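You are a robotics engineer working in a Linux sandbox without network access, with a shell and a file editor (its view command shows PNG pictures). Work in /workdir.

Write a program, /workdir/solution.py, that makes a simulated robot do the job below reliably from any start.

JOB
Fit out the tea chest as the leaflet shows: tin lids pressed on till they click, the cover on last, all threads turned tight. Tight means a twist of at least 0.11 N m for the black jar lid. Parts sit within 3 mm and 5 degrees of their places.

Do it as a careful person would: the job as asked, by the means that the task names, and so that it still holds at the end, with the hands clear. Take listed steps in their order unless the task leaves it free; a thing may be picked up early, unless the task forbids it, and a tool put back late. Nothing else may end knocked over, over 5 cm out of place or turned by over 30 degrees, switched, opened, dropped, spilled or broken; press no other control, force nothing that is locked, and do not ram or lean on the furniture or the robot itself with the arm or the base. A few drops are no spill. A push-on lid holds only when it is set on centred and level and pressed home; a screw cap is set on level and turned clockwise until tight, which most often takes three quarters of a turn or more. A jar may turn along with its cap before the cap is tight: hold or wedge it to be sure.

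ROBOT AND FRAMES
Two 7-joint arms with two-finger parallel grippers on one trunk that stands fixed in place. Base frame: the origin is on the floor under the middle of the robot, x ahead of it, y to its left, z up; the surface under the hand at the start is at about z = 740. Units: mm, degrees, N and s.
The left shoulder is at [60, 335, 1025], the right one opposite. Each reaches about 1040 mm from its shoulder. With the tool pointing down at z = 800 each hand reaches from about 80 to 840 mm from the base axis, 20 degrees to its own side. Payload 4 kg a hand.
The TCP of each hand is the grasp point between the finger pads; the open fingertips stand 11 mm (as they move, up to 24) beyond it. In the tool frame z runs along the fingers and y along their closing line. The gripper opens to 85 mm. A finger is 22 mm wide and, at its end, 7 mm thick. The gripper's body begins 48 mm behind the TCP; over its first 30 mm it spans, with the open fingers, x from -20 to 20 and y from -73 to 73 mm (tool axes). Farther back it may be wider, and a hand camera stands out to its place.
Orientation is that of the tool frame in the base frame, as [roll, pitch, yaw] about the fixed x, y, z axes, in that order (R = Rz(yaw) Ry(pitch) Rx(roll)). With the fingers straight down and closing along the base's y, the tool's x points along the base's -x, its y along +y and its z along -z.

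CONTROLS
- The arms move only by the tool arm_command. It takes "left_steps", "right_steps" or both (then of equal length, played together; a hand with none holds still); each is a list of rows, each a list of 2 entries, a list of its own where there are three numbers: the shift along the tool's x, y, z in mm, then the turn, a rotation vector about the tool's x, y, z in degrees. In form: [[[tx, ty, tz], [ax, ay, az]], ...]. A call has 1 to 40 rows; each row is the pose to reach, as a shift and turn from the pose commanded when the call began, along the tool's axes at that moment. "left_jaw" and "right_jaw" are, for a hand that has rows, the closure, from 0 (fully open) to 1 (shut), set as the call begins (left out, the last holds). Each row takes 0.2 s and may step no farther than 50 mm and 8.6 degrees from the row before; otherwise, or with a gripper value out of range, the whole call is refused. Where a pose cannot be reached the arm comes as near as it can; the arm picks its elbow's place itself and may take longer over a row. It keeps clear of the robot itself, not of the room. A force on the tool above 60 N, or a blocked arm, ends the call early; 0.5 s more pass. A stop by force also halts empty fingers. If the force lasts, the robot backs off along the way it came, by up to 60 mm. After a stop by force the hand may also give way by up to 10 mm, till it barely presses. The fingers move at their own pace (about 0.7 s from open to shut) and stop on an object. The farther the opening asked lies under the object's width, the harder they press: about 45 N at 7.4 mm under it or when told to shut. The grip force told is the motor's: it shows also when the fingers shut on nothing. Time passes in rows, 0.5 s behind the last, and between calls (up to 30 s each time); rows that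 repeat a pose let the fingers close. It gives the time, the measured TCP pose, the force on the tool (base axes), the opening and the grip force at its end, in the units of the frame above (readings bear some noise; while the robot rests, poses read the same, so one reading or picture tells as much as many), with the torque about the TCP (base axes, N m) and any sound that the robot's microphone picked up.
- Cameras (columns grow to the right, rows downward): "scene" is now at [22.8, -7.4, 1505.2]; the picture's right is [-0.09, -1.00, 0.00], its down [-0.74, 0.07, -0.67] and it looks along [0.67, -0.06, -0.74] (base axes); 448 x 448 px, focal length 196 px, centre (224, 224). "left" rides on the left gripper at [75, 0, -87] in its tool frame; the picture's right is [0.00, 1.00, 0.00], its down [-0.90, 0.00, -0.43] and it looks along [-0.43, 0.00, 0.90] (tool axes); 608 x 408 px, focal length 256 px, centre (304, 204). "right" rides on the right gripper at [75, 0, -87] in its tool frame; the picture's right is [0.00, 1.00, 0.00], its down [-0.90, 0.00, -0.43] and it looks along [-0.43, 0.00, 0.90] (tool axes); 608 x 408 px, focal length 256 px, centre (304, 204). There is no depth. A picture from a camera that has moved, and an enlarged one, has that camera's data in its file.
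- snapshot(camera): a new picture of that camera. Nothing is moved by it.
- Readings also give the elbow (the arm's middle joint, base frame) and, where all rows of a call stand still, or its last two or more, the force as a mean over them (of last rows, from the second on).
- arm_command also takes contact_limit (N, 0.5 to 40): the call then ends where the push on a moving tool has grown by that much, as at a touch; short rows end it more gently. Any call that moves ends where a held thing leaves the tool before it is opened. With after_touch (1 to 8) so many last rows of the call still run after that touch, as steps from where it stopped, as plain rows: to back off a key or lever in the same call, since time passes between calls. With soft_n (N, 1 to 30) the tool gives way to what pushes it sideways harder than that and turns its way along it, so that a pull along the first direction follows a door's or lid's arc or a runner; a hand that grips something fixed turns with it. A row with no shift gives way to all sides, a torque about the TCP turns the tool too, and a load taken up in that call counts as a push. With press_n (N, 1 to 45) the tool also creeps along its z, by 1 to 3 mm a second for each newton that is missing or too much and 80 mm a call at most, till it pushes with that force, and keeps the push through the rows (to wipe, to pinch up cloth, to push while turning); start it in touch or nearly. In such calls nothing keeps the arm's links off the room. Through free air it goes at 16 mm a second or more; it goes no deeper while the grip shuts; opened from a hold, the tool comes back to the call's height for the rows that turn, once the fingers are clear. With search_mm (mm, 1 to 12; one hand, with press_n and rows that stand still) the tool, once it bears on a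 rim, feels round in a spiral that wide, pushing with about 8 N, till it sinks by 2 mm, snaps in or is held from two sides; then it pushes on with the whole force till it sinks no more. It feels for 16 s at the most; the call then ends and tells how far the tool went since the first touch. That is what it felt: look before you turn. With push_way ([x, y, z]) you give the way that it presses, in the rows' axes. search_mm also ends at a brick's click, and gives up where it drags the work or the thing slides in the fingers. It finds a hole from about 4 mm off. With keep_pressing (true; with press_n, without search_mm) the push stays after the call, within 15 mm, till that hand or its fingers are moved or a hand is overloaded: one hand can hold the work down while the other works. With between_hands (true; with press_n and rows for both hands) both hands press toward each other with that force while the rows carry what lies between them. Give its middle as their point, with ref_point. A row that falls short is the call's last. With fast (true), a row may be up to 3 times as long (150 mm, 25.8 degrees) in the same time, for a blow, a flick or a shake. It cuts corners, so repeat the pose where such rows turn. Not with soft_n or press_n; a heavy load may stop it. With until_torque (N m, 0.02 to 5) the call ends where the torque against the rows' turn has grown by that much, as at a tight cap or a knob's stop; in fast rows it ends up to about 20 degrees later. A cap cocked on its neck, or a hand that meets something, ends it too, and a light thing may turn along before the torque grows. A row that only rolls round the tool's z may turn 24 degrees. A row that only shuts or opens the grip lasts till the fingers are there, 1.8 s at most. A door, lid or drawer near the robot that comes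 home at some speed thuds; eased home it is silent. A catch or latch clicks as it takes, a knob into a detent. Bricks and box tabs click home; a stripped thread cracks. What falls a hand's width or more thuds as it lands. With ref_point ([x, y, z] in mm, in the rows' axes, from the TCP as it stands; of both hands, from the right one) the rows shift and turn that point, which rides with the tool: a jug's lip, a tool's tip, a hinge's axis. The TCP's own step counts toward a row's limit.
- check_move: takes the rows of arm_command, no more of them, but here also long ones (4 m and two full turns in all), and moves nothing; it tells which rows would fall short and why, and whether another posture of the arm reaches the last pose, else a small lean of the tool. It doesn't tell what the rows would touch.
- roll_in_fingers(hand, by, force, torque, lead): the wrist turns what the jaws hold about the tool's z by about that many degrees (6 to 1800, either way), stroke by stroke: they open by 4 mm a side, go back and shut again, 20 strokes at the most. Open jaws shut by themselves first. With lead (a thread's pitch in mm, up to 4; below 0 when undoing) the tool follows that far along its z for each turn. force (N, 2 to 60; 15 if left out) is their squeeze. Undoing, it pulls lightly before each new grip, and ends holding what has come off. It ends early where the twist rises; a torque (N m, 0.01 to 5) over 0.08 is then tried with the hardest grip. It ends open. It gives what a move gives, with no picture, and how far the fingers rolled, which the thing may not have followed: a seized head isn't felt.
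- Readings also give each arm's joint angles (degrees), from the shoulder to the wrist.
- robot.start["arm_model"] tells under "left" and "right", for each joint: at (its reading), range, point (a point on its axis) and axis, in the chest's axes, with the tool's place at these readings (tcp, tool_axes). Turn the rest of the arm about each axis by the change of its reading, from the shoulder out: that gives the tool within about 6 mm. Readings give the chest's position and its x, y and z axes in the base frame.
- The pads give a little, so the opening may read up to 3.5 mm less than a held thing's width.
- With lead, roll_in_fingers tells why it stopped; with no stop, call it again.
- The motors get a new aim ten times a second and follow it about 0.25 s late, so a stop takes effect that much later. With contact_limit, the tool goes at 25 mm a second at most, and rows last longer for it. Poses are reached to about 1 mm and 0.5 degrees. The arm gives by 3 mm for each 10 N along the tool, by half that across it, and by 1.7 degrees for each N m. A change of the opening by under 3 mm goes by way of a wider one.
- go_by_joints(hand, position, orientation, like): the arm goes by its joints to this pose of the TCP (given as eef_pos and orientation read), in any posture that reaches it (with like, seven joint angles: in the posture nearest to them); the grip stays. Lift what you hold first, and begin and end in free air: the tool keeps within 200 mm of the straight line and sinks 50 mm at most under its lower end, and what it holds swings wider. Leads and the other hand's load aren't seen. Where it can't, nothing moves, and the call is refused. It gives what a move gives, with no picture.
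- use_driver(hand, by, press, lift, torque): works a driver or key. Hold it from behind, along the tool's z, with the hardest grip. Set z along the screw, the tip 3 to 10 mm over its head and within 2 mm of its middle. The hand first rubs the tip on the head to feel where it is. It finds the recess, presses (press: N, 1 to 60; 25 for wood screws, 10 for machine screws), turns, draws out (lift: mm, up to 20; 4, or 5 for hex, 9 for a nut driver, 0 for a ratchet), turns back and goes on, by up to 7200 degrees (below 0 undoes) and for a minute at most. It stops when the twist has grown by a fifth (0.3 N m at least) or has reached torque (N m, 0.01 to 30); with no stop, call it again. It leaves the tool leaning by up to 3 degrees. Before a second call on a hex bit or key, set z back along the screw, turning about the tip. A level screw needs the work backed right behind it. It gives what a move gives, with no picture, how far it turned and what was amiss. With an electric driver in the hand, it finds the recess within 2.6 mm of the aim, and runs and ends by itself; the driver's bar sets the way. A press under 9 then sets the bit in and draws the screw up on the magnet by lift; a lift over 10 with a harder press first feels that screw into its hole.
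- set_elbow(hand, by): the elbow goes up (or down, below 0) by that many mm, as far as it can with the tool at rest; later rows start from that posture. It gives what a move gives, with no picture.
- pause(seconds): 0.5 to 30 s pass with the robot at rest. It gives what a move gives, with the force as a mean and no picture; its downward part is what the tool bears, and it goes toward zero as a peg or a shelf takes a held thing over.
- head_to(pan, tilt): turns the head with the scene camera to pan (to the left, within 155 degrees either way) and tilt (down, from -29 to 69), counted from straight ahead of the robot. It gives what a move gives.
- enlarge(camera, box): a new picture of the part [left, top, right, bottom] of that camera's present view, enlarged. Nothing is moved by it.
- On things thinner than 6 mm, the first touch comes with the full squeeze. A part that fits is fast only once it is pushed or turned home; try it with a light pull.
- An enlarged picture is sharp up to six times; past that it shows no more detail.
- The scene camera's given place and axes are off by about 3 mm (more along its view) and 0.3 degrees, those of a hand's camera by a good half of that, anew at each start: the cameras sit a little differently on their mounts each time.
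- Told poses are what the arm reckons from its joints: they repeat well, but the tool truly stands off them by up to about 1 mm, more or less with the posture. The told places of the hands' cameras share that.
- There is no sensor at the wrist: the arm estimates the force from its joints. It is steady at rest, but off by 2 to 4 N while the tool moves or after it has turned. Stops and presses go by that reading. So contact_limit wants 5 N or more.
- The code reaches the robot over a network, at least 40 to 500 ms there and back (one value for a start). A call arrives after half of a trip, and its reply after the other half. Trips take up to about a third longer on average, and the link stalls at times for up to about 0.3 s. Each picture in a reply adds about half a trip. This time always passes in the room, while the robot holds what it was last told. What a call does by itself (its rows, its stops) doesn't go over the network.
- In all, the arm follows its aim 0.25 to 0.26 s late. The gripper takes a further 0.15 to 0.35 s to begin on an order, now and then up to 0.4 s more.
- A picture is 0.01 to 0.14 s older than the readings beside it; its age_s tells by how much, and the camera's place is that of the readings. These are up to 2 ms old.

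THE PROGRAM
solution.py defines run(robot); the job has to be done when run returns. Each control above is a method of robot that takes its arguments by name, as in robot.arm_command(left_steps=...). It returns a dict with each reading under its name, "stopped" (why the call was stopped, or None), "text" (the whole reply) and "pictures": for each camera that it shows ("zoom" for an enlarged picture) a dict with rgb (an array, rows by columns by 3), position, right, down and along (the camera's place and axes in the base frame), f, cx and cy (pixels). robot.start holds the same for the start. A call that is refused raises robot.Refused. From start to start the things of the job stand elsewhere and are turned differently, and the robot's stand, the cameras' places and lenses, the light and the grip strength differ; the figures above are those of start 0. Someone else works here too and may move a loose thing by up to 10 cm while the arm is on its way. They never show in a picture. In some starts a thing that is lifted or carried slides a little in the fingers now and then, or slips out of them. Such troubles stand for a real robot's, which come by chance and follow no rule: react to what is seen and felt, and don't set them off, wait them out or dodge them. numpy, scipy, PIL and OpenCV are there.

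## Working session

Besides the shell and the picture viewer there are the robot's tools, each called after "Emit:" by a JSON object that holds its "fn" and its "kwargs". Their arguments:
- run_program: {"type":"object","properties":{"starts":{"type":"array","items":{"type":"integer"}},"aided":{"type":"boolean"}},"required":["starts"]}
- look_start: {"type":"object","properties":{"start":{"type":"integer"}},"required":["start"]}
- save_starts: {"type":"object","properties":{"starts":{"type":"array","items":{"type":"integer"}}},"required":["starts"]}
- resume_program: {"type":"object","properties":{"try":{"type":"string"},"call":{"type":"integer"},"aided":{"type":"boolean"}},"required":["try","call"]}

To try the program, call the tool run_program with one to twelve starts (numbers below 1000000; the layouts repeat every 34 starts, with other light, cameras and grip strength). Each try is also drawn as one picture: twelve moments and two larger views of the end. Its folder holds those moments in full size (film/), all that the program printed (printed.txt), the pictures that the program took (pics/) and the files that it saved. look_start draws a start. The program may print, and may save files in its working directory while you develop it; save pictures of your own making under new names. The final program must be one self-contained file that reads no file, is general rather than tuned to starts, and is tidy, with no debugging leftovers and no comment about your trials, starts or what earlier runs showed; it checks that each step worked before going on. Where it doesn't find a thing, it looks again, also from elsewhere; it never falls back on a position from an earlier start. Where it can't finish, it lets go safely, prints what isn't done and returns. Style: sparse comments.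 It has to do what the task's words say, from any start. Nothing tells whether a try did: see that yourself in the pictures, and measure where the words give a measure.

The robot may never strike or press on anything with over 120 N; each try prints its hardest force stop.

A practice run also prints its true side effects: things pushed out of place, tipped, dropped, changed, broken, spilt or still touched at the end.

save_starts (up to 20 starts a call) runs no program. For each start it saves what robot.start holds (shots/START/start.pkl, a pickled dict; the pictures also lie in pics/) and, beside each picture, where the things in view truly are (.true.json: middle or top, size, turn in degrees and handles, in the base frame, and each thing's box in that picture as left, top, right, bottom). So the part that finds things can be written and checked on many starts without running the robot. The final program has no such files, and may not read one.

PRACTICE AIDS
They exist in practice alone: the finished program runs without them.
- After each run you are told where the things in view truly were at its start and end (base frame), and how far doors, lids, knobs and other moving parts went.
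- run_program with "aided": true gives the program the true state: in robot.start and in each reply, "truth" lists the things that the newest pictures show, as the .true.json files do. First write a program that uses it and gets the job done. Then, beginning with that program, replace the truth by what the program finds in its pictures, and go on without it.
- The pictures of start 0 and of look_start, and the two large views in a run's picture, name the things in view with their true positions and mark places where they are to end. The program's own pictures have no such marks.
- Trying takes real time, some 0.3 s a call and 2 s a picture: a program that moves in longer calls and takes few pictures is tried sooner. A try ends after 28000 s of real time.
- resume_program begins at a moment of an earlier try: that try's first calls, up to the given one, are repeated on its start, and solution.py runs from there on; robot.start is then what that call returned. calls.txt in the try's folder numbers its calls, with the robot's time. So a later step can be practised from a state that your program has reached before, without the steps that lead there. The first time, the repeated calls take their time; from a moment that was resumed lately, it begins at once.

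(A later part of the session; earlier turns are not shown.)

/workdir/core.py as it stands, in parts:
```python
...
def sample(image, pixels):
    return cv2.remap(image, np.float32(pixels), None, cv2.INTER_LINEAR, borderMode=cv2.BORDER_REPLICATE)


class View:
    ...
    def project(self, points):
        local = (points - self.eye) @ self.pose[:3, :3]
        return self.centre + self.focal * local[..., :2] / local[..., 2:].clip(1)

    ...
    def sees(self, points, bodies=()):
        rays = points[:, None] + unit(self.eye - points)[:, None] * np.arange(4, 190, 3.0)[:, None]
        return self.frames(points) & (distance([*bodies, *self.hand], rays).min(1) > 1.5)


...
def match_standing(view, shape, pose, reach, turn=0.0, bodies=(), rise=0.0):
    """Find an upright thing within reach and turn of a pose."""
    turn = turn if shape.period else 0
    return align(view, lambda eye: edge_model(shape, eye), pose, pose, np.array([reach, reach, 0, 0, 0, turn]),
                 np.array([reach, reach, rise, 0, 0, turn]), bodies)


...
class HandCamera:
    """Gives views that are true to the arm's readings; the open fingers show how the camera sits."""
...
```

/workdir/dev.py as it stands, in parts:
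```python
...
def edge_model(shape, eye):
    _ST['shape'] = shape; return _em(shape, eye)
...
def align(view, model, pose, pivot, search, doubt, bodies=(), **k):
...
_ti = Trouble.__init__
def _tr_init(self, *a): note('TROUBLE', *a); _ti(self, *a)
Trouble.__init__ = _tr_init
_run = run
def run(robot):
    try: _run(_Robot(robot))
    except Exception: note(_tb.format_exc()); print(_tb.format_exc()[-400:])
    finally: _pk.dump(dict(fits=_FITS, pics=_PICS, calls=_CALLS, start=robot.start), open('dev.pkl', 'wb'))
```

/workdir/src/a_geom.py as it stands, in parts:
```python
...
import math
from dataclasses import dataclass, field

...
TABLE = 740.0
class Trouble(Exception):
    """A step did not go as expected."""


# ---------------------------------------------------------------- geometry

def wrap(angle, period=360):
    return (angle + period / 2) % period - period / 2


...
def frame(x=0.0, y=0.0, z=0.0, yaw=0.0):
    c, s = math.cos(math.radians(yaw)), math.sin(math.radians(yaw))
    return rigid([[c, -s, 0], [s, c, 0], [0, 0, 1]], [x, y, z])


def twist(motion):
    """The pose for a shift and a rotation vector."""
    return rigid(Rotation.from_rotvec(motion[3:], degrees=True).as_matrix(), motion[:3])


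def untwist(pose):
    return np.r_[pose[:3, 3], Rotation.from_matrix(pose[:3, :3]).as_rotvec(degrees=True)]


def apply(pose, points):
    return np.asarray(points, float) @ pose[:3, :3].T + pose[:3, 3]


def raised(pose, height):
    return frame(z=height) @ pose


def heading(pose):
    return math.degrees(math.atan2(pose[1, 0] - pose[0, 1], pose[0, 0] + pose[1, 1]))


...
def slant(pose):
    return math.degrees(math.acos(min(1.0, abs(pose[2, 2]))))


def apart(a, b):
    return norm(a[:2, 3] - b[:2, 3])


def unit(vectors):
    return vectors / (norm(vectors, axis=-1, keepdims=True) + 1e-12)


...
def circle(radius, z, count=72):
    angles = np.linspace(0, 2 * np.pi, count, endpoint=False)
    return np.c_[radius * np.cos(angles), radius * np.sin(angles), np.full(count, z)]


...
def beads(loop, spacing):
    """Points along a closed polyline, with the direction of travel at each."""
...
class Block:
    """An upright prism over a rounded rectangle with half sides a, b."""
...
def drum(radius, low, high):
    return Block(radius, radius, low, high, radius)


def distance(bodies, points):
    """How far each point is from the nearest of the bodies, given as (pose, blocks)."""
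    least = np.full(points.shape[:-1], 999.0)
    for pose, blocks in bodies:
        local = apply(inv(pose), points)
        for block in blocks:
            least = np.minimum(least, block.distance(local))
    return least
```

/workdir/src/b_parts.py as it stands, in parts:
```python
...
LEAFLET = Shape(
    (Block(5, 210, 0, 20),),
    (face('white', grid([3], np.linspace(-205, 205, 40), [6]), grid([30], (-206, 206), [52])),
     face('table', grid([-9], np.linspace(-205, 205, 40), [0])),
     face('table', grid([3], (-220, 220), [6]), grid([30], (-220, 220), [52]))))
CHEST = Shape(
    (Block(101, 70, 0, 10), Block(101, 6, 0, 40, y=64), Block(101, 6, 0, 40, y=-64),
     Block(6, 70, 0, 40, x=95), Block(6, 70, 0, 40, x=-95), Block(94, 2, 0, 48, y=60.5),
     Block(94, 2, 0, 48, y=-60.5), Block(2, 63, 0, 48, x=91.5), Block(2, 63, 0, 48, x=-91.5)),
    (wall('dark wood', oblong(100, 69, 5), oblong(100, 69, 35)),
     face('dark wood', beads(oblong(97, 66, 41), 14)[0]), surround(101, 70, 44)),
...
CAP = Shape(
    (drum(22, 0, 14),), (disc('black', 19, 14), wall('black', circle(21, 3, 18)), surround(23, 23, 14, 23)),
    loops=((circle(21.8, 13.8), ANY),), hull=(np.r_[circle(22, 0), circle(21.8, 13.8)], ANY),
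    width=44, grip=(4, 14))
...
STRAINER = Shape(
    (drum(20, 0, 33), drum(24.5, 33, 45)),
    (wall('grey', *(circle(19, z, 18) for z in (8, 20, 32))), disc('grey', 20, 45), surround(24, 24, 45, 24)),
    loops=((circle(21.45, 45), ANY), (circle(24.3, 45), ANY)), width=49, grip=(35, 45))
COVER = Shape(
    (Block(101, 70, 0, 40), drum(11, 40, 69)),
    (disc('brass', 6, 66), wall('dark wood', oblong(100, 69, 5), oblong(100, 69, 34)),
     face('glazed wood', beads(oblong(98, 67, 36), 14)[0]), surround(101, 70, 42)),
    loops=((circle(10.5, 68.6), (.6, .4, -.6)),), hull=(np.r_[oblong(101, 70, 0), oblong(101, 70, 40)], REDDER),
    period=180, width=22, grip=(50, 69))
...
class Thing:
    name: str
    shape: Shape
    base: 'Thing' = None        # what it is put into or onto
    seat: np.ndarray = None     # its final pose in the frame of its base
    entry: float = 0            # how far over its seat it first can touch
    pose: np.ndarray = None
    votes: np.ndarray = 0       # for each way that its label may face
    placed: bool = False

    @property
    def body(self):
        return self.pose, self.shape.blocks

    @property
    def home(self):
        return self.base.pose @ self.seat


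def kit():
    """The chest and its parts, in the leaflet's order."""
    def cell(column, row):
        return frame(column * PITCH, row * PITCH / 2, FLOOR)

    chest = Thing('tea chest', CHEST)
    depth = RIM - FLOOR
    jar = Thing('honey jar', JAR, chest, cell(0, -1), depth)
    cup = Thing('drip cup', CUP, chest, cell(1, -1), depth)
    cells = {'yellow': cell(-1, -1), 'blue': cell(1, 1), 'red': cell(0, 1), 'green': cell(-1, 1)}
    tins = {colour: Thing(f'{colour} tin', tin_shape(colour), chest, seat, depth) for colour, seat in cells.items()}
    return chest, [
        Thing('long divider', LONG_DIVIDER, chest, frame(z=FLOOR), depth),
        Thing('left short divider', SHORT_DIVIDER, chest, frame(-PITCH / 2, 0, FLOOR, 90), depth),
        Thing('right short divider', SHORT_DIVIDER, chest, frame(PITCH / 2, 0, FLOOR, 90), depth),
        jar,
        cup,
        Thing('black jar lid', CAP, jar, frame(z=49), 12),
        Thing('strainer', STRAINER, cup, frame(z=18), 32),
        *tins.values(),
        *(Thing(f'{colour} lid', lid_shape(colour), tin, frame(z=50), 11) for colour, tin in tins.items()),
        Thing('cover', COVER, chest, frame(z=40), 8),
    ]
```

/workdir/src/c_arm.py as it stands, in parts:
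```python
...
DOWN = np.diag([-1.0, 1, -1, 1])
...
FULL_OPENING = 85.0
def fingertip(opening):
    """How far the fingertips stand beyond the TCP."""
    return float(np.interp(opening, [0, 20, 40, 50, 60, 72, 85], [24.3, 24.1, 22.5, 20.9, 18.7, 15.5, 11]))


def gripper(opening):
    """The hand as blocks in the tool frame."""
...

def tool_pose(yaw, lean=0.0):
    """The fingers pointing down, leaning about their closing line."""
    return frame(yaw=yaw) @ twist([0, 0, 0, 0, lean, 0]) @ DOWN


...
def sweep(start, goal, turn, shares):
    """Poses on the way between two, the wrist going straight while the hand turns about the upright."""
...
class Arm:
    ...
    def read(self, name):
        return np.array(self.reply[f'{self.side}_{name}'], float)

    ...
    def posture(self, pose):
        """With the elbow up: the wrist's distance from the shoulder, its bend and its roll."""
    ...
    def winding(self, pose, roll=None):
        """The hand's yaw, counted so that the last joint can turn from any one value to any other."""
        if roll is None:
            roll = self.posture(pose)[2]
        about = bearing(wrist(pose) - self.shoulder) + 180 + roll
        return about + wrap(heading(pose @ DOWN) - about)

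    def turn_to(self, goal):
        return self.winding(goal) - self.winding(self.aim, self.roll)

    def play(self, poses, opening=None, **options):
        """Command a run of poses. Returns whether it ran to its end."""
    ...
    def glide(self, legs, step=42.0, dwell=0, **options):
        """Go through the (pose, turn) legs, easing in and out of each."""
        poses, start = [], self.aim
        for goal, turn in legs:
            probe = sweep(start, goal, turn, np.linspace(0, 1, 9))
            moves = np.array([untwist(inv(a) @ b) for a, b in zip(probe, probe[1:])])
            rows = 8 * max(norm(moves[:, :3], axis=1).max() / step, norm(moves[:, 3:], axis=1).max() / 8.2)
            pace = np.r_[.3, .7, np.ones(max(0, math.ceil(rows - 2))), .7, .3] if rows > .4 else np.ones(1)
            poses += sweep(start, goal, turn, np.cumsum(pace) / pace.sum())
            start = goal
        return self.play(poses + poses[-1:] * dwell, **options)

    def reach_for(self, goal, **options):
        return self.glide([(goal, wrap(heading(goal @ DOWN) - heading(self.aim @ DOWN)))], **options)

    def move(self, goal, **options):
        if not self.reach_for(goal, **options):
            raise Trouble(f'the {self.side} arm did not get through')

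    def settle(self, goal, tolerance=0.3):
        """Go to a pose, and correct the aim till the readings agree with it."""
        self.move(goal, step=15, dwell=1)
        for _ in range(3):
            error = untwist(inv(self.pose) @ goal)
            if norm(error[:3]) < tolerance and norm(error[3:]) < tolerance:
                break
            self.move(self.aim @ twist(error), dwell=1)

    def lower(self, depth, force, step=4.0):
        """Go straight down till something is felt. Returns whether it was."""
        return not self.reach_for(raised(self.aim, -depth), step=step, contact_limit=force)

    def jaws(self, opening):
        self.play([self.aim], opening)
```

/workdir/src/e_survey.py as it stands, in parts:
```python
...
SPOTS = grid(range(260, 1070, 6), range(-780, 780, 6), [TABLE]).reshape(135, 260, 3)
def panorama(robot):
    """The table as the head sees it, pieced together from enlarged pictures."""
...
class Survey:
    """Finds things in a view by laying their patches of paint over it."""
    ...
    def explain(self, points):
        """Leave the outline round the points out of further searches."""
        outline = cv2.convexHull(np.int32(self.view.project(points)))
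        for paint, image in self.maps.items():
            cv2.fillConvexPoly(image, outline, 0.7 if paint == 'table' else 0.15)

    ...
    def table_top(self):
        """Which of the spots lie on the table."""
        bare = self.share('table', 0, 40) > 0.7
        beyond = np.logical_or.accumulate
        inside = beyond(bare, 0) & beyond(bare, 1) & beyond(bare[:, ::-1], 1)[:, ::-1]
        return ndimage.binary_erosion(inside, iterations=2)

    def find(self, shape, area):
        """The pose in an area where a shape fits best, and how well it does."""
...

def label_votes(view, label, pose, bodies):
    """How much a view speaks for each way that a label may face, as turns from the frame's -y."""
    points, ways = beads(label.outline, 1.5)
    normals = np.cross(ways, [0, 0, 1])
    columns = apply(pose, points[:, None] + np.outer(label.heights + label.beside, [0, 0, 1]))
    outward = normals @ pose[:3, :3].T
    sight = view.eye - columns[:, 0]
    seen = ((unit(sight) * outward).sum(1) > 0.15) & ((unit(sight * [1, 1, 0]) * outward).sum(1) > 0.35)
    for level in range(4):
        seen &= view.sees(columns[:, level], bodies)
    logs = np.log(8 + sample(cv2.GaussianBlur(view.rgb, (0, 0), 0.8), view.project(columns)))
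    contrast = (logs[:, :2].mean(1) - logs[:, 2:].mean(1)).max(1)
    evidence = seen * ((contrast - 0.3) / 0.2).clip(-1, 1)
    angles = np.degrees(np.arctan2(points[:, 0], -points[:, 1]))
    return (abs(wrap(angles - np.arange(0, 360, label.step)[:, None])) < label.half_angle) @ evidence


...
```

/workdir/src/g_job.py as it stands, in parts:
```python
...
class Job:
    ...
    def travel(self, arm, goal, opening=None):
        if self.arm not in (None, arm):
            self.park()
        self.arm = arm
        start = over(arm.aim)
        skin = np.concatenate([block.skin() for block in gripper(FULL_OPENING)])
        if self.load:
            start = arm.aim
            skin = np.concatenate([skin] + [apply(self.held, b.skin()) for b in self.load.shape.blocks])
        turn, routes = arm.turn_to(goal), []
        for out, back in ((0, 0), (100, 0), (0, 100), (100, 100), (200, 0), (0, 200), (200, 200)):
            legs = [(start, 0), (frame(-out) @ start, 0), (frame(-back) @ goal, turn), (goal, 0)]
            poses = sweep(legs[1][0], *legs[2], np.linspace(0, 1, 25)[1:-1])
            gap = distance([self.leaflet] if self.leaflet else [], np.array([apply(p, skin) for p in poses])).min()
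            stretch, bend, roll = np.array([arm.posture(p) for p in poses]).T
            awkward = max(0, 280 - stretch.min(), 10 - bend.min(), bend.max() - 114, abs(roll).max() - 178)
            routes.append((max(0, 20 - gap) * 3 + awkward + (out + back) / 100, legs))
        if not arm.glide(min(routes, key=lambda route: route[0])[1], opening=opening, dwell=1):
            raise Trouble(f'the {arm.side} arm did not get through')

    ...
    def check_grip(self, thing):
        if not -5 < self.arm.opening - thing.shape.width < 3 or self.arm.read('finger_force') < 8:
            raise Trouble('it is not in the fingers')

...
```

```bash
cd /workdir && python3 - <<'E'
p='src/e_survey.py'; s=open(p).read()
i=s.index("def label_votes")
s=s[:i]+'''class LabelReading:
    """Gathers from several views which way a label faces, as a turn from its thing's -y."""

    def __init__(self, label):
        points, ways = beads(label.outline, 1.5)
        self.columns = points[:, None] + np.outer(label.heights + label.beside, [0, 0, 1])
        self.normals = np.cross(ways, [0, 0, 1])
        self.turns = np.arange(0, 360, label.step)
        angles = np.degrees(np.arctan2(points[:, 0], -points[:, 1]))
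        self.covers = abs(wrap(angles - self.turns[:, None])) < label.half_angle
        self.votes = np.zeros(len(self.turns))

    def add(self, view, pose, bodies, weight=1.0):
        columns, normals = apply(pose, self.columns), self.normals @ pose[:3, :3].T
        sight = view.eye - columns[:, 0]
        seen = ((unit(sight) * normals).sum(1) > 0.15) & ((unit(sight * [1, 1, 0]) * normals).sum(1) > 0.35)
        for points in columns.transpose(1, 0, 2):
            seen &= view.sees(points, bodies)
        logs = np.log(8 + sample(cv2.GaussianBlur(view.rgb, (0, 0), 0.8), view.project(columns)))
        contrast = (logs[:, :2].mean(1) - logs[:, 2:].mean(1)).max(1)
        self.votes += self.covers @ (weight * seen * ((contrast - 0.35) / 0.2).clip(-1, 1))

    @property
    def likely(self):
        return self.votes > self.votes.max() - 1.5

    @property
    def way(self):
        best = self.turns[self.votes.argmax()]
        return best + (wrap(self.turns[self.likely] - best).mean() if self.sure else 0)

    @property
    def sure(self):
        return abs(wrap(self.turns[self.likely] - self.turns[self.votes.argmax()])).max() < 7

    def worth(self, direction):
        """How much a look from a direction in the thing's frame would tell."""
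        return self.covers[self.likely].var(0) @ (self.normals @ direction).clip(0) ** 3


'''
open(p,'w').write(s)
p='src/b_parts.py'; s=open(p).read()
s=s.replace("    votes: np.ndarray = 0       # for each way that its label may face\n","    reading: object = None      # of its label, till the pose has been turned to agree with it\n")
open(p,'w').write(s)
p='src/a_geom.py'; s=open(p).read()
s=s.replace("import dataclass, field","import dataclass")
open(p,'w').write(s)
p='src/c_arm.py'; s=open(p).read()
i=s.index("    def settle("); j=s.index("    def lower(")
s=s[:i]+s[j:]
s=s.replace('''def tool_pose(''','''def hand_skin(opening):
    return np.concatenate([block.skin() for block in gripper(opening)])


def tool_pose(''')
open(p,'w').write(s)
E
cat > src/f_plan.py <<'E'
# ---------------------------------------------------------------- planning

CRUISE = TABLE + 125        # of an empty hand's TCP
CARRY = TABLE + 88          # of a carried thing's underside
LEANS = (0, 5, 10, 15, 20, 25, 30, 35, 40, 46, 52)
ROOM, RELEASE = 14, 6       # how much wider than a part the fingers go to take it and to leave it


@dataclass
class Plan:
    cost: float = math.inf
    arm: Arm = None
    grasp: np.ndarray = None    # the tool in the part's frame
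    turn: float = 0.0           # of the part from the pose asked for, where that makes no difference


def grasp_pose(shape, side, lean, offset=0):
    low, high = shape.grip
    angle = math.radians(abs(lean))
    beyond = ((high - low) / 2 - 9 * math.sin(angle)) / math.cos(angle)
    return frame(offset, 0, (low + high) / 2) @ tool_pose(side, lean) @ frame(z=beyond - fingertip(shape.width))


def over(tool):
    return raised(tool, max(0, CRUISE - tool[2, 3]))


def aside(tool, way):
    """The pose shifted level toward its camera's side."""
    return frame(*way * unit(tool[:2, 0])) @ tool


class Planner:
    """Chooses grasps that an arm can reach and that keep the hand clear of what stands round."""

    def __init__(self, arms, shape):
        self.arms, self.shape = arms, shape

    def coster(self, place, room, bodies):
        skin = hand_skin(self.shape.width + room)
        near = [body for body in bodies if distance([body], place[:3, 3]) < 260]

        def cost(arm, tool):
            strain = max(arm.strain(tool), arm.strain(over(raised(tool, CARRY - place[2, 3]))))
            if strain == math.inf:
                return strain
            points = apply(tool, skin)
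            gap = distance(near, points).min()
            return strain + 40 / gap if gap > 0.8 and points[:, 2].min() > TABLE + 1 else math.inf
        return cost

    def best(self, start, bodies, goal, neighbours, turns, room=ROOM):
        taking, leaving = self.coster(start, room, bodies), self.coster(goal, RELEASE, neighbours)
        best = Plan()
        for size, sign, side, offset, arm in product(LEANS, (1, -1), self.shape.sides, self.shape.offsets, self.arms):
            if size >= best.cost or (size, sign) == (0, -1):
                continue
            grasp = grasp_pose(self.shape, side, sign * size, offset)
            first = start @ grasp
            outlay = size + taking(arm, first) + abs(arm.turn_to(first)) / 60 + min(4, apart(arm.aim, start) / 100)
            for turn in turns if outlay < best.cost else ():
                last = goal @ frame(yaw=turn) @ grasp
                cost = outlay + abs(arm.winding(last) - arm.winding(first)) / 60
                if cost < best.cost:
                    best = min(best, Plan(cost + leaving(arm, last), arm, grasp, turn), key=lambda plan: plan.cost)
        return best


E
sed -i 's/^from dataclasses import dataclass$/from dataclasses import dataclass\nfrom itertools import product/' src/a_geom.py
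cat > src/g_bench.py <<'E'
# ---------------------------------------------------------------- keeping track of the table

class Bench:
    """Knows where the things are, and moves the hands about to see them."""

    def __init__(self, robot):
        self.robot = robot
        self.arms = [Arm(robot, side) for side in ('left', 'right')]
        self.cameras = {arm: HandCamera(arm) for arm in self.arms}
        self.chest, self.parts = kit()
        self.area = None            # the spots where things can stand
        self.fixtures = []          # the leaflet, and fences that keep the hands off the room
        self.rack = []
        self.head_error = frame()
        self.arm = None             # the arm at work; the other rests
        self.load = None            # the thing in its fingers
        self.held = None            # that thing's pose in the tool frame

    def bodies(self, *left_out):
        things = [t for t in (self.chest, *self.parts) if t.pose is not None and t not in (self.load, *left_out)]
        return [t.body for t in things] + self.fixtures

    def travel(self, arm, goal, opening=None):
        if self.arm not in (None, arm):
            self.park()
        self.arm = arm
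        start, skin = over(arm.aim), hand_skin(FULL_OPENING)
        if self.load:
            start, skin = arm.aim, np.r_[skin, apply(self.held, self.load.shape.skin)]
        turn, routes = arm.turn_to(goal), []
        for out, back in ((0, 0), (100, 0), (0, 100), (100, 100), (200, 0), (0, 200), (200, 200)):
            legs = [(start, 0), (frame(-out) @ start, 0), (frame(-back) @ goal, turn), (goal, 0)]
            poses = sweep(legs[1][0], *legs[2], np.linspace(0, 1, 25)[1:-1])
            gap = distance(self.fixtures, np.array([apply(pose, skin) for pose in poses])).min()
            stretch, bend, roll = np.array([arm.posture(pose) for pose in poses]).T
            awkward = max(0, 280 - stretch.min(), 10 - bend.min(), bend.max() - 114, abs(roll).max() - 178)
            routes.append((max(0, 20 - gap) * 3 + awkward + (out + back) / 100, legs))
        if not arm.glide(min(routes, key=lambda route: route[0])[1], opening=opening, dwell=1):
            raise Trouble(f'the {arm.side} arm did not get through')

    def park(self):
        if self.arm:
            self.travel(self.arm, self.arm.rest, FULL_OPENING)
        self.arm = None

    def close_views(self):
        for arm, (x, y) in product(self.arms, ((690, 380), (630, 90))):
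            self.travel(arm, frame(x, y * arm.sign, 1000) @ tool_pose(180), FULL_OPENING)
            yield self.look()

    def survey(self, closely=False):
        """Find all loose things anew, with the head and, if asked, with the hands as well."""
        self.park()
        view = panorama(self.robot)
        view.eye += self.head_error[:3, 3]
        surveys = [Survey(view)]
        if self.area is None:
            self.map_table(surveys[0])
        if closely:
            surveys += [Survey(close) for close in self.close_views()]
        sought = sorted((t for t in self.parts if not t.placed), key=lambda t: t.shape in (CAP, STRAINER))
        if self.chest.pose is None:
            sought.insert(0, self.chest)
        else:
            for survey in surveys:
                survey.explain(np.concatenate([apply(t.pose, t.shape.skin)
                                               for t in (self.chest, *self.parts) if t not in sought]))
        for thing in sought:
            thing.pose = None
        for least, thing in product((0.7, 0.36), sought):
            if thing.pose is None:
                pose, rating = max((s.find(thing.shape, self.area) for s in surveys), key=lambda found: found[1])
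                if rating > least:
                    note('FOUND', thing.name, pose[:2, 3].round(), round(heading(pose)), round(rating, 2))
                    thing.pose = pose
                    for survey in surveys:
                        survey.explain(apply(pose, thing.shape.skin))
        for thing in sought:
            if thing.shape.label and thing.pose is not None:
                thing.reading = LabelReading(thing.shape.label)
                thing.reading.add(view, thing.pose, self.bodies(thing), 0.25)

    def map_table(self, survey):
        area = survey.table_top()
        foot, rating = survey.find(LEAFLET, area)
        if rating < 0.4:
            raise Trouble('the table with the leaflet is not in sight')
        self.area = area & (distance([(foot, [Block(300, 210, 0, 9, x=300)])], SPOTS) > 18)
        low, high = SPOTS[area].min(0) - 110, SPOTS[area].max(0) + 110
        self.fixtures = [(foot @ twist([0, 0, 0, 0, 30, 0]), [Block(30, 216, 0, 305, x=22)]),
                         (frame(), [Block(2000, 500, 0, 2000, y=y) for y in (low[1] - 500, high[1] + 500)])]

    def look(self, shape=None, pose=None, margin=10):
        if shape is None:
            return self.cameras[self.arm].look()
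        return self.cameras[self.arm].look((apply(pose, shape.skin)[:, None] + circle(margin, 0, 4)).reshape(-1, 3))

    def shift(self, thing, pose):
        """Take a new pose for a thing; what is fitted to it goes along."""
        change = pose @ inv(thing.pose)
        for other in [thing] + [t for t in self.parts if t.placed and thing in (self.chest, t.base)]:
            other.pose = change @ other.pose

    def match(self, thing, reach, turn, view=None, rise=0.0):
        view = view or self.look(thing.shape, thing.pose, reach + 3)
        load = [(view.tool @ self.held, self.load.shape.blocks)] if self.load else []
        return match_standing(view, thing.shape, thing.pose, reach, turn, self.bodies(thing) + load, rise)

    def sight(self, thing, reach, turn, view=None, rise=0.0):
        found = self.match(thing, reach, turn, view, rise)
        if not found:
            raise Lost(thing)
        self.shift(thing, found.pose)

    def viewpoint(self, thing):
        """The arm and the pose for a telling look at a thing's label."""
        skin, bodies = hand_skin(FULL_OPENING), self.bodies()
        place = frame(*thing.pose[:2, 3], CRUISE + thing.shape.radius / 3)
        worths = {yaw: thing.reading.worth(tool_pose(yaw - heading(thing.pose))[:3, 0]) for yaw in range(0, 360, 15)}
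        options = []
        for arm, yaw, size, sign in product(self.arms, worths, LEANS, (1, -1)):
            pose = aside(place @ tool_pose(yaw, sign * size), 35 + thing.shape.radius / 2)
            cost = arm.strain(pose) + size / 2 + abs(arm.turn_to(pose)) / 60 + min(4, apart(arm.aim, place) / 100)
            options.append((cost - 40 * worths[yaw] / (max(worths.values()) + 1e-6), arm, pose))
        for cost, arm, pose in sorted(options, key=lambda option: option[0]):
            if cost < math.inf and distance(bodies, apply(pose, skin)).min() > 15:
                return arm, pose
        raise Trouble(f'the {thing.name} is out of reach')

    def read_label(self, thing):
        """Look round a thing till its label is found, and turn its frame to agree."""
        for reach in (26, 8, 8):
            self.travel(*self.viewpoint(thing), FULL_OPENING)
            view = self.look(thing.shape, thing.pose, reach + 3)
            self.sight(thing, reach, min(20, 25 * reach / thing.shape.radius), view)
            thing.reading.add(view, thing.pose, self.bodies(thing))
            note('LABEL', thing.name, round(wrap(heading(thing.pose) + thing.reading.way)), thing.reading.likely.sum())
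            if thing.reading.sure:
                break
        thing.pose, thing.reading = thing.pose @ frame(yaw=thing.reading.way), None

    def free_spot(self, thing):
        """A pose on the bare table that both hands reach with ease."""
        spots = SPOTS[ndimage.binary_erosion(self.area, iterations=int(thing.shape.radius / 6) + 1)][::5]
        room = distance(self.bodies(thing) + self.rack, spots + [0, 0, 5]) - thing.shape.radius
        cost = norm(spots[:, :2] - [500, thing.pose[1, 3].clip(-120, 120)], axis=1) + 20 * (65 - room).clip(0)
        return frame(*spots[cost.argmin()])


E
rm src/g_job.py; cat > src/h_job.py <<'E'
# ---------------------------------------------------------------- the job

ATTEMPTS = 7


def note(*words):
    pass


class Job(Bench):
    def find_chest(self):
        """Fix the chest with a hand camera, and put the head's error right for the other things."""
        rough = self.chest.pose
        self.read_label(self.chest)
        self.head_error = frame(*(self.chest.pose - rough)[:2, 3])
        for thing in self.parts:
            if thing.pose is not None:
                thing.pose = self.head_error @ thing.pose

    def neighbours(self, thing):
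        beside = [t for t in self.parts if t.placed and t not in (thing, thing.base) and not t.shape.foot]
        return [t.body for t in beside] + self.fixtures

    def bring(self, thing):
        """Take a thing to its place, by way of a nearer spot where no one grasp serves."""
        shape, planner = thing.shape, Planner(self.arms, thing.shape)
        turns = [0] if shape.label else range(0, 360, shape.period or 15)
        if thing.reading:
            self.read_label(thing)
        plan = planner.best(thing.pose, self.bodies(thing), thing.home, self.neighbours(thing), turns)
        if plan.cost > 45 and not shape.foot:
            spot = self.free_spot(thing)
            detour = planner.best(thing.pose, self.bodies(thing), spot, self.bodies(thing), range(0, 360, 30))
            if detour.cost + 25 < plan.cost:
                note('DETOUR', thing.name, round(plan.cost, 1), round(detour.cost, 1), spot[:2, 3])
                self.pick(thing, detour)
                self.set_down(spot @ frame(yaw=detour.turn))
                plan = planner.best(thing.pose, self.bodies(thing), thing.home, self.neighbours(thing), turns)
        if not plan.arm:
            raise Trouble(f'no grasp serves for the {thing.name}')
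        self.pick(thing, plan)
        self.insert(thing, frame(yaw=plan.turn))

    def pick(self, thing, plan):
        arm, shape = plan.arm, thing.shape
        note('PLAN', thing.name, round(plan.cost, 1), arm.side, round(slant(plan.grasp)))
        self.travel(arm, over(thing.pose @ plan.grasp), shape.width + ROOM)
        self.sight(thing, 16, 12 if shape is COVER else 5)
        self.grip(thing, plan.grasp)
        view = self.look(shape, thing.pose)
        self.sight(thing, 3, 2, view, 0.5)
        self.load, self.held = thing, inv(view.tool) @ thing.pose
        if shape.foot:
            self.rack.append((thing.pose, [Block(60, 25, -shape.foot, 8)]))
        arm.move(raised(arm.aim, CARRY - thing.pose[2, 3]), step=15)
        self.check_load()

    def grip(self, thing, grasp):
        arm, tool = self.arm, thing.pose @ grasp
        drop = max(25, TABLE + 95 - tool[2, 3])
        arm.move(raised(tool, drop))
        if arm.lower(drop, 8, 5):
            raise Trouble(f'the fingers met something over the {thing.name}')
        self.sight(thing, 5, 3, rise=0.5)
        if norm((thing.pose @ grasp - arm.pose)[:3, 3]) > 1.2:
            arm.move(thing.pose @ grasp)
        arm.jaws(thing.shape.width - 10)
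        self.check_grip(thing)

    def grips(self, thing):
        return -5 < self.arm.opening - thing.shape.width < 3 and self.arm.read('finger_force') > 8

    def check_grip(self, thing):
        if not self.grips(thing):
            raise Trouble(f'the {thing.name} is not in the fingers')

    def check_load(self):
        """See that the thing is still held, and whether it has slid in the fingers."""
        thing = self.load
        self.check_grip(thing)
        view = self.look(thing.shape, self.arm.pose @ self.held)
        pose = view.tool @ self.held
        pivot = frame(*apply(view.tool, [0, 0, 16]), heading(view.tool @ DOWN))
        found = align(view, lambda eye: edge_model(thing.shape, eye), pose, pivot,
                      np.array([6, 0, 6, 0, 6, 0]), np.array([3, .3, 2, .2, 2, 1 if thing.shape.period else 0]))
        slide = untwist(inv(pivot) @ found.pose @ inv(pose) @ pivot)
        if found and (abs(slide) > [1, 1, 1.5, 2, 2, 2]).any():
            note('SLID', slide.round(1))
            self.held = inv(view.tool) @ found.pose

    def carry(self, pose, way=0):
        self.travel(self.arm, aside(raised(pose, CARRY - pose[2, 3]) @ inv(self.held), way))
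        self.check_load()

    def let_go(self):
        arm, thing = self.arm, self.load
        self.load = None
        pose = arm.pose @ self.held
        thing.pose = frame(*pose[:3, 3], heading(pose))
        arm.jaws(thing.shape.width + RELEASE)
        arm.move(raised(arm.aim, 30), step=12)

    def set_down(self, pose):
        arm, thing = self.arm, self.load
        self.carry(pose)
        arm.move(raised(pose, 65) @ inv(self.held))
        arm.lower(72, 7)
        if (arm.pose @ self.held)[2, 3] > pose[2, 3] + 4:
            raise Trouble(f'the {thing.name} met something over the table')
        self.let_go()
        thing.pose[2, 3] = pose[2, 3]

    def sight_seat(self, thing):
        if thing.shape is COVER:
            return self.sight_through_cover()
        self.sight(self.chest, 8, 3, self.look(), 0.7)
        if thing.base is not self.chest:
            self.sight(thing.base, 4, 4)

    def sight_through_cover(self):
        """The cover hides the chest's walls, but the lids show through its glass."""
        view = self.look()
        pairs = [(lid.pose, found.pose) for lid in self.parts if lid.fixing == 'press'
                 and (found := self.match(lid, 6, 0, view))]
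        if len(pairs) < 2:
            raise Lost(self.chest)
        shift = np.median([(now - before)[:2, 3] for before, now in pairs], 0)
        note('THROUGH', [(now - before)[:2, 3].round(1).tolist() for before, now in pairs])
        self.shift(self.chest, frame(*shift) @ self.chest.pose)

    def insert(self, thing, turn):
        arm = self.arm
        self.carry(thing.home @ turn, 0 if thing.base is self.chest else -38)
        self.sight_seat(thing)
        for nudge in ((0, 0), (0, 0), (1, 1), (-1, -1), (1, -1), (-1, 1)):
            start = raised(thing.home @ frame(*nudge) @ turn, thing.entry + 4)
            arm.glide([(raised(start, up) @ inv(self.held), 0) for up in (6, 0)], step=15, dwell=1)
            arm.lower(thing.entry + 10, 8, 3)
            self.check_grip(thing)
            left = (arm.pose @ self.held - thing.home)[2, 3] - thing.play
            note('LOWERED', round(left, 1), np.round(untwist(inv(thing.home @ turn) @ arm.pose @ self.held), 1))
            if left < 2.5:
                break
            arm.move(raised(arm.aim, thing.entry + 8 - left - thing.play), step=10)
            self.check_load()
            if thing.base is self.chest:
                self.sight_seat(thing)
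        else:
            raise Trouble(f'the {thing.name} does not go in')
        if thing.fixing == 'press':
            self.press(thing)
        self.let_go()
        thing.pose[2, 3], thing.placed = thing.home[2, 3] + (thing.play if thing.fixing == 'screw' else 0), True
        arm.move(raised(arm.aim, 35), opening=FULL_OPENING, dwell=2)
        self.confirm(thing)

    def press(self, lid):
        arm = self.arm
        for force in (10, 20, 30, 40):
            arm.play([arm.aim] * 8, press_n=force, push_way=(-arm.aim[2, :3]).tolist())
            note('PRESSED', np.round(untwist(inv(lid.home) @ arm.pose @ self.held), 1))
            if 'click' in arm.reply['text']:
                break

    def screw(self, cap):
        around = self.neighbours(cap)
        plan = Planner(self.arms, CAP).best(cap.pose, around, cap.pose, around, [-90], 8)
        arm = plan.arm
        self.travel(arm, over(cap.pose @ plan.grasp), CAP.width + 8)
        self.sight(cap, 5, 0)
        self.grip(cap, plan.grasp)
        checkpoint(self, 'screw')
        arm.reply = self.robot.roll_in_fingers(hand=arm.side, by=900, torque=0.16, lead=3)
        arm.aim = arm.pose
        arm.move(raised(arm.aim, 30), step=12)
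        arm.move(raised(arm.aim, 35), opening=FULL_OPENING, dwell=2)
        self.confirm(cap)

    def confirm(self, thing):
        if thing.shape is not COVER:
            self.sight(self.chest, 8, 3, rise=0.7)
        self.sight(thing, 4, 3)
        note('RESULT', thing.name, np.round(untwist(inv(thing.home) @ thing.pose), 1))

    def recover(self):
        """Put back what is in the fingers and get the hand clear."""
        arm, thing = self.arm, self.load
        if thing and self.grips(thing):
            arm.move(raised(arm.aim, CARRY - (arm.pose @ self.held)[2, 3]), step=15)
            self.set_down(thing.pose)
        elif arm:
            self.load = None
            arm.jaws(min(FULL_OPENING, arm.opening + 12))
            arm.reach_for(over(arm.aim), step=15)

    def fit(self, thing):
        for attempt in range(ATTEMPTS):
            try:
                if attempt or thing.pose is None or self.chest.pose is None:
                    self.survey(closely=attempt > 1)
                for needed in (self.chest, thing):
                    if needed.pose is None:
                        raise Lost(needed)
                if self.chest.reading:
                    self.find_chest()
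                if not thing.placed:
                    self.bring(thing)
                if thing.fixing == 'screw':
                    self.screw(thing)
                return
            except Trouble:
                self.recover()
                if attempt == ATTEMPTS - 1:
                    raise

    def run(self):
        for self.arm in self.arms:
            self.park()
        self.steps()

    def steps(self):
        for thing in self.parts:
            if not thing.placed:
                checkpoint(self, thing.name)
                self.fit(thing)
        self.park()


def run(robot):
    Job(robot).run()
E
python3 - <<'E'
p='src/a_geom.py'; s=open(p).read()
s=s.replace('''    """A step did not go as expected."""
''','''    """A step did not go as expected."""


class Lost(Trouble):
    def __init__(self, thing):
        super().__init__(f'the {thing.name} was not found')
        self.thing = thing
''')
open(p,'w').write(s)
p='src/b_parts.py'; s=open(p).read()
s=s.replace("""    pose: np.ndarray = None
    reading""","""    fixing: str = None
    play: float = 0             # how far over its seat it rests till it is fixed
    pose: np.ndarray = None
    reading""")
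s=s.replace("frame(z=49), 12)","frame(z=49), 12, 'screw', 4.7)").replace("tin, frame(z=50), 11) for colour, tin in tins.items()),","tin, frame(z=50), 11, 'press', 4)\n          for colour, tin in tins.items()),")
s=s.replace("""    (Block(101, 70, 0, 40), drum(11, 40, 69)),""","""    (*walls(101, 70, 5, 42), drum(11, 40, 69)),""")
s=s.replace("""    (Block(101, 70, 0, 10), Block(101, 6, 0, 40, y=64), Block(101, 6, 0, 40, y=-64),
     Block(6, 70, 0, 40, x=95), Block(6, 70, 0, 40, x=-95), Block(94, 2, 0, 48, y=60.5),
     Block(94, 2, 0, 48, y=-60.5), Block(2, 63, 0, 48, x=91.5), Block(2, 63, 0, 48, x=-91.5)),
""","""    (Block(101, 70, 0, 10), *walls(101, 70, 12, 40), *walls(93.5, 62.5, 4, 48)),
""")
open(p,'w').write(s)
p='src/a_geom.py'; s=open(p).read()
s=s.replace('''def distance(bodies''','''def walls(a, b, thickness, high):
    half = thickness / 2
    return [block for side in (-1, 1) for block in (Block(a, half, 0, high, y=side * (b - half)),
                                                    Block(half, b, 0, high, x=side * (a - half)))]


def distance(bodies''')
open(p,'w').write(s)
p='src/c_arm.py'; s=open(p).read()
s=s.replace('''        """Go through the (pose, turn) legs, easing in and out of each."""
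        poses, start = [], self.aim
        for goal, turn in legs:
''','''        """Go through the (pose, rough turn) legs, easing in and out of each."""
        poses, start = [], self.aim
        for goal, turn in legs:
            turn += wrap(heading(goal @ DOWN) - heading(start @ DOWN) - turn)
''').replace("self.glide([(goal, wrap(heading(goal @ DOWN) - heading(self.aim @ DOWN)))], **options)","self.glide([(goal, 0)], **options)")
open(p,'w').write(s)
p='dev.py'; s=open(p).read()
s=s.replace("_run = run\n","""_CP = {}
def checkpoint(job, tag):
    import copy
    note('CHECKPOINT', tag, 'call', _ST['n'])
    bl = lambda B: [(p, [vars(b) for b in bs]) for p, bs in B]
    _CP[tag] = copy.deepcopy(dict(n=_ST['n'], things=[(t.pose, t.placed, t.reading and t.reading.votes) for t in (job.chest, *job.parts)], area=job.area, fixtures=bl(job.fixtures), rack=bl(job.rack), head_error=job.head_error,
        arm=job.arm and job.arm.side, load=job.load and job.load.name, held=job.held, aims=[a.aim for a in job.arms], cams=[(c.offset, c.mount, c.trust) for c in job.cameras.values()], replies=[{k: v for k, v in a.reply.items() if k != 'pictures'} for a in job.arms]))
def _restore(robot, folder, tag):
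    d = _pk.load(open(f'/workdir/runs/{folder}/dev.pkl', 'rb')); c = d['cp'][tag]
    robot.start = _ST['start'] = d['start']; job = Job(robot); _ST['n'] = c['n']
    for t, (t.pose, t.placed, v) in ((t, x) for t, x in zip((job.chest, *job.parts), c['things'])):
        if v is not None: t.reading = LabelReading(t.shape.label); t.reading.votes = v
    lb = lambda B: [(p, [Block(**b) for b in bs]) for p, bs in B]
    job.area, job.fixtures, job.rack, job.head_error, job.held = c['area'], lb(c['fixtures']), lb(c['rack']), c['head_error'], c['held']
    job.arm = next((a for a in job.arms if a.side == c['arm']), None); job.load = next((t for t in job.parts if t.name == c['load']), None)
    for a, aim, rep, cam in zip(job.arms, c['aims'], c['replies'], c['cams']):
        a.aim, a.reply = aim, rep; k = job.cameras[a]; k.offset, k.mount, k.trust = cam
    job.by = {t.name: t for t in job.parts}
    return job
_run = run
""").replace("calls=_CALLS, start=robot.start)","calls=_CALLS, start=_ST.get('start', robot.start), cp=_CP)")
s=s.replace("def _tr_init(self, *a): note('TROUBLE', *a); _ti(self, *a)","""def _tr_init(self, *a):
    note('TROUBLE', *a); _ti(self, *a); _ST['troubles'] = _ST.get('troubles', 0) + 1
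    if _ST['troubles'] > _ST.get('limit', 99): raise RuntimeError('too many troubles')""").replace("[-400:]","[-200:]")
open(p,'w').write(s)
E
echo "_ST['limit']=3" > tmp/lim.py; ./build.sh dev.py tmp/lim.py
```

```text
1324 core.py
```

Emit:
{"fn": "run_program", "kwargs": {"starts": [4], "aided": true}}

```text
start 4: the program ran to its end; ended at 190 s after 98 calls; force stops 0; side effects: chest short2 is still touched; picture: runs/010_start4/film.png
truly, at the start (base frame, mm): tea chest middle [572.0, 83.0, 764.0], turned -88.0 degrees; long divider middle [577.0, 291.0, 767.0], turned -111.0 degrees; short divider middle [538.0, 306.0, 767.0], turned -111.0 degrees; short divider middle [499.0, 321.0, 767.0], turned -111.0 degrees; green tea tin middle [514.0, -273.0, 770.0], turned 50.0 degrees; red tea tin middle [710.0, -83.0, 770.0], turned 165.0 degrees; blue tea tin middle [785.0, -250.0, 770.0], turned -112.0 degrees; yellow tea tin middle [588.0, -149.0, 770.0], turned 116.0 degrees; honey jar middle [464.0, -179.0, 770.0], turned 143.0 degrees; drip cup middle [610.0, 468.0, 765.0], turned 92.0 degrees; strainer basket middle [700.0, 329.0, 762.0], turned -63.0 degrees; chest cover middle [904.0, 188.0, 774.0], turned -23.0 degrees; green tin lid middle [645.0, -400.0, 747.0], turned 43.0 degrees; red tin lid middle [693.0, -165.0, 747.0], turned 0.0 degrees; blue tin lid middle [673.0, -241.0, 747.0], turned 154.0 degrees; yellow tin lid middle [544.0, -488.0, 747.0], turned -176.0 degrees
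truly, at the end (base frame, mm): tea chest middle [572.0, 83.0, 764.0], turned -88.0 degrees; long divider middle [572.0, 84.0, 769.0], turned -88.0 degrees; short divider middle [571.0, 114.0, 769.0], turned 2.0 degrees; short divider middle [488.0, 296.0, 780.0], turned -111.0 degrees; green tea tin middle [514.0, -273.0, 770.0], turned 50.0 degrees; red tea tin middle [710.0, -83.0, 770.0], turned 165.0 degrees; blue tea tin middle [785.0, -250.0, 770.0], turned -112.0 degrees; yellow tea tin middle [588.0, -149.0, 770.0], turned 116.0 degrees; honey jar middle [464.0, -179.0, 770.0], turned 143.0 degrees; drip cup middle [610.0, 468.0, 765.0], turned 92.0 degrees; strainer basket middle [700.0, 329.0, 762.0], turned -63.0 degrees; chest cover middle [904.0, 188.0, 774.0], turned -23.0 degrees; green tin lid middle [645.0, -400.0, 747.0], turned 43.0 degrees; red tin lid middle [693.0, -165.0, 747.0], turned 0.0 degrees; blue tin lid middle [673.0, -241.0, 747.0], turned 154.0 degrees; yellow tin lid middle [544.0, -488.0, 747.0], turned -176.0 degrees
~^^^^^^^^^^^^
  File "solution.py", line 1203, in set_down
    raise Trouble(f'the {thing.name} met something over the table')
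<run_path>.Trouble: the right short divider met something over the table
```

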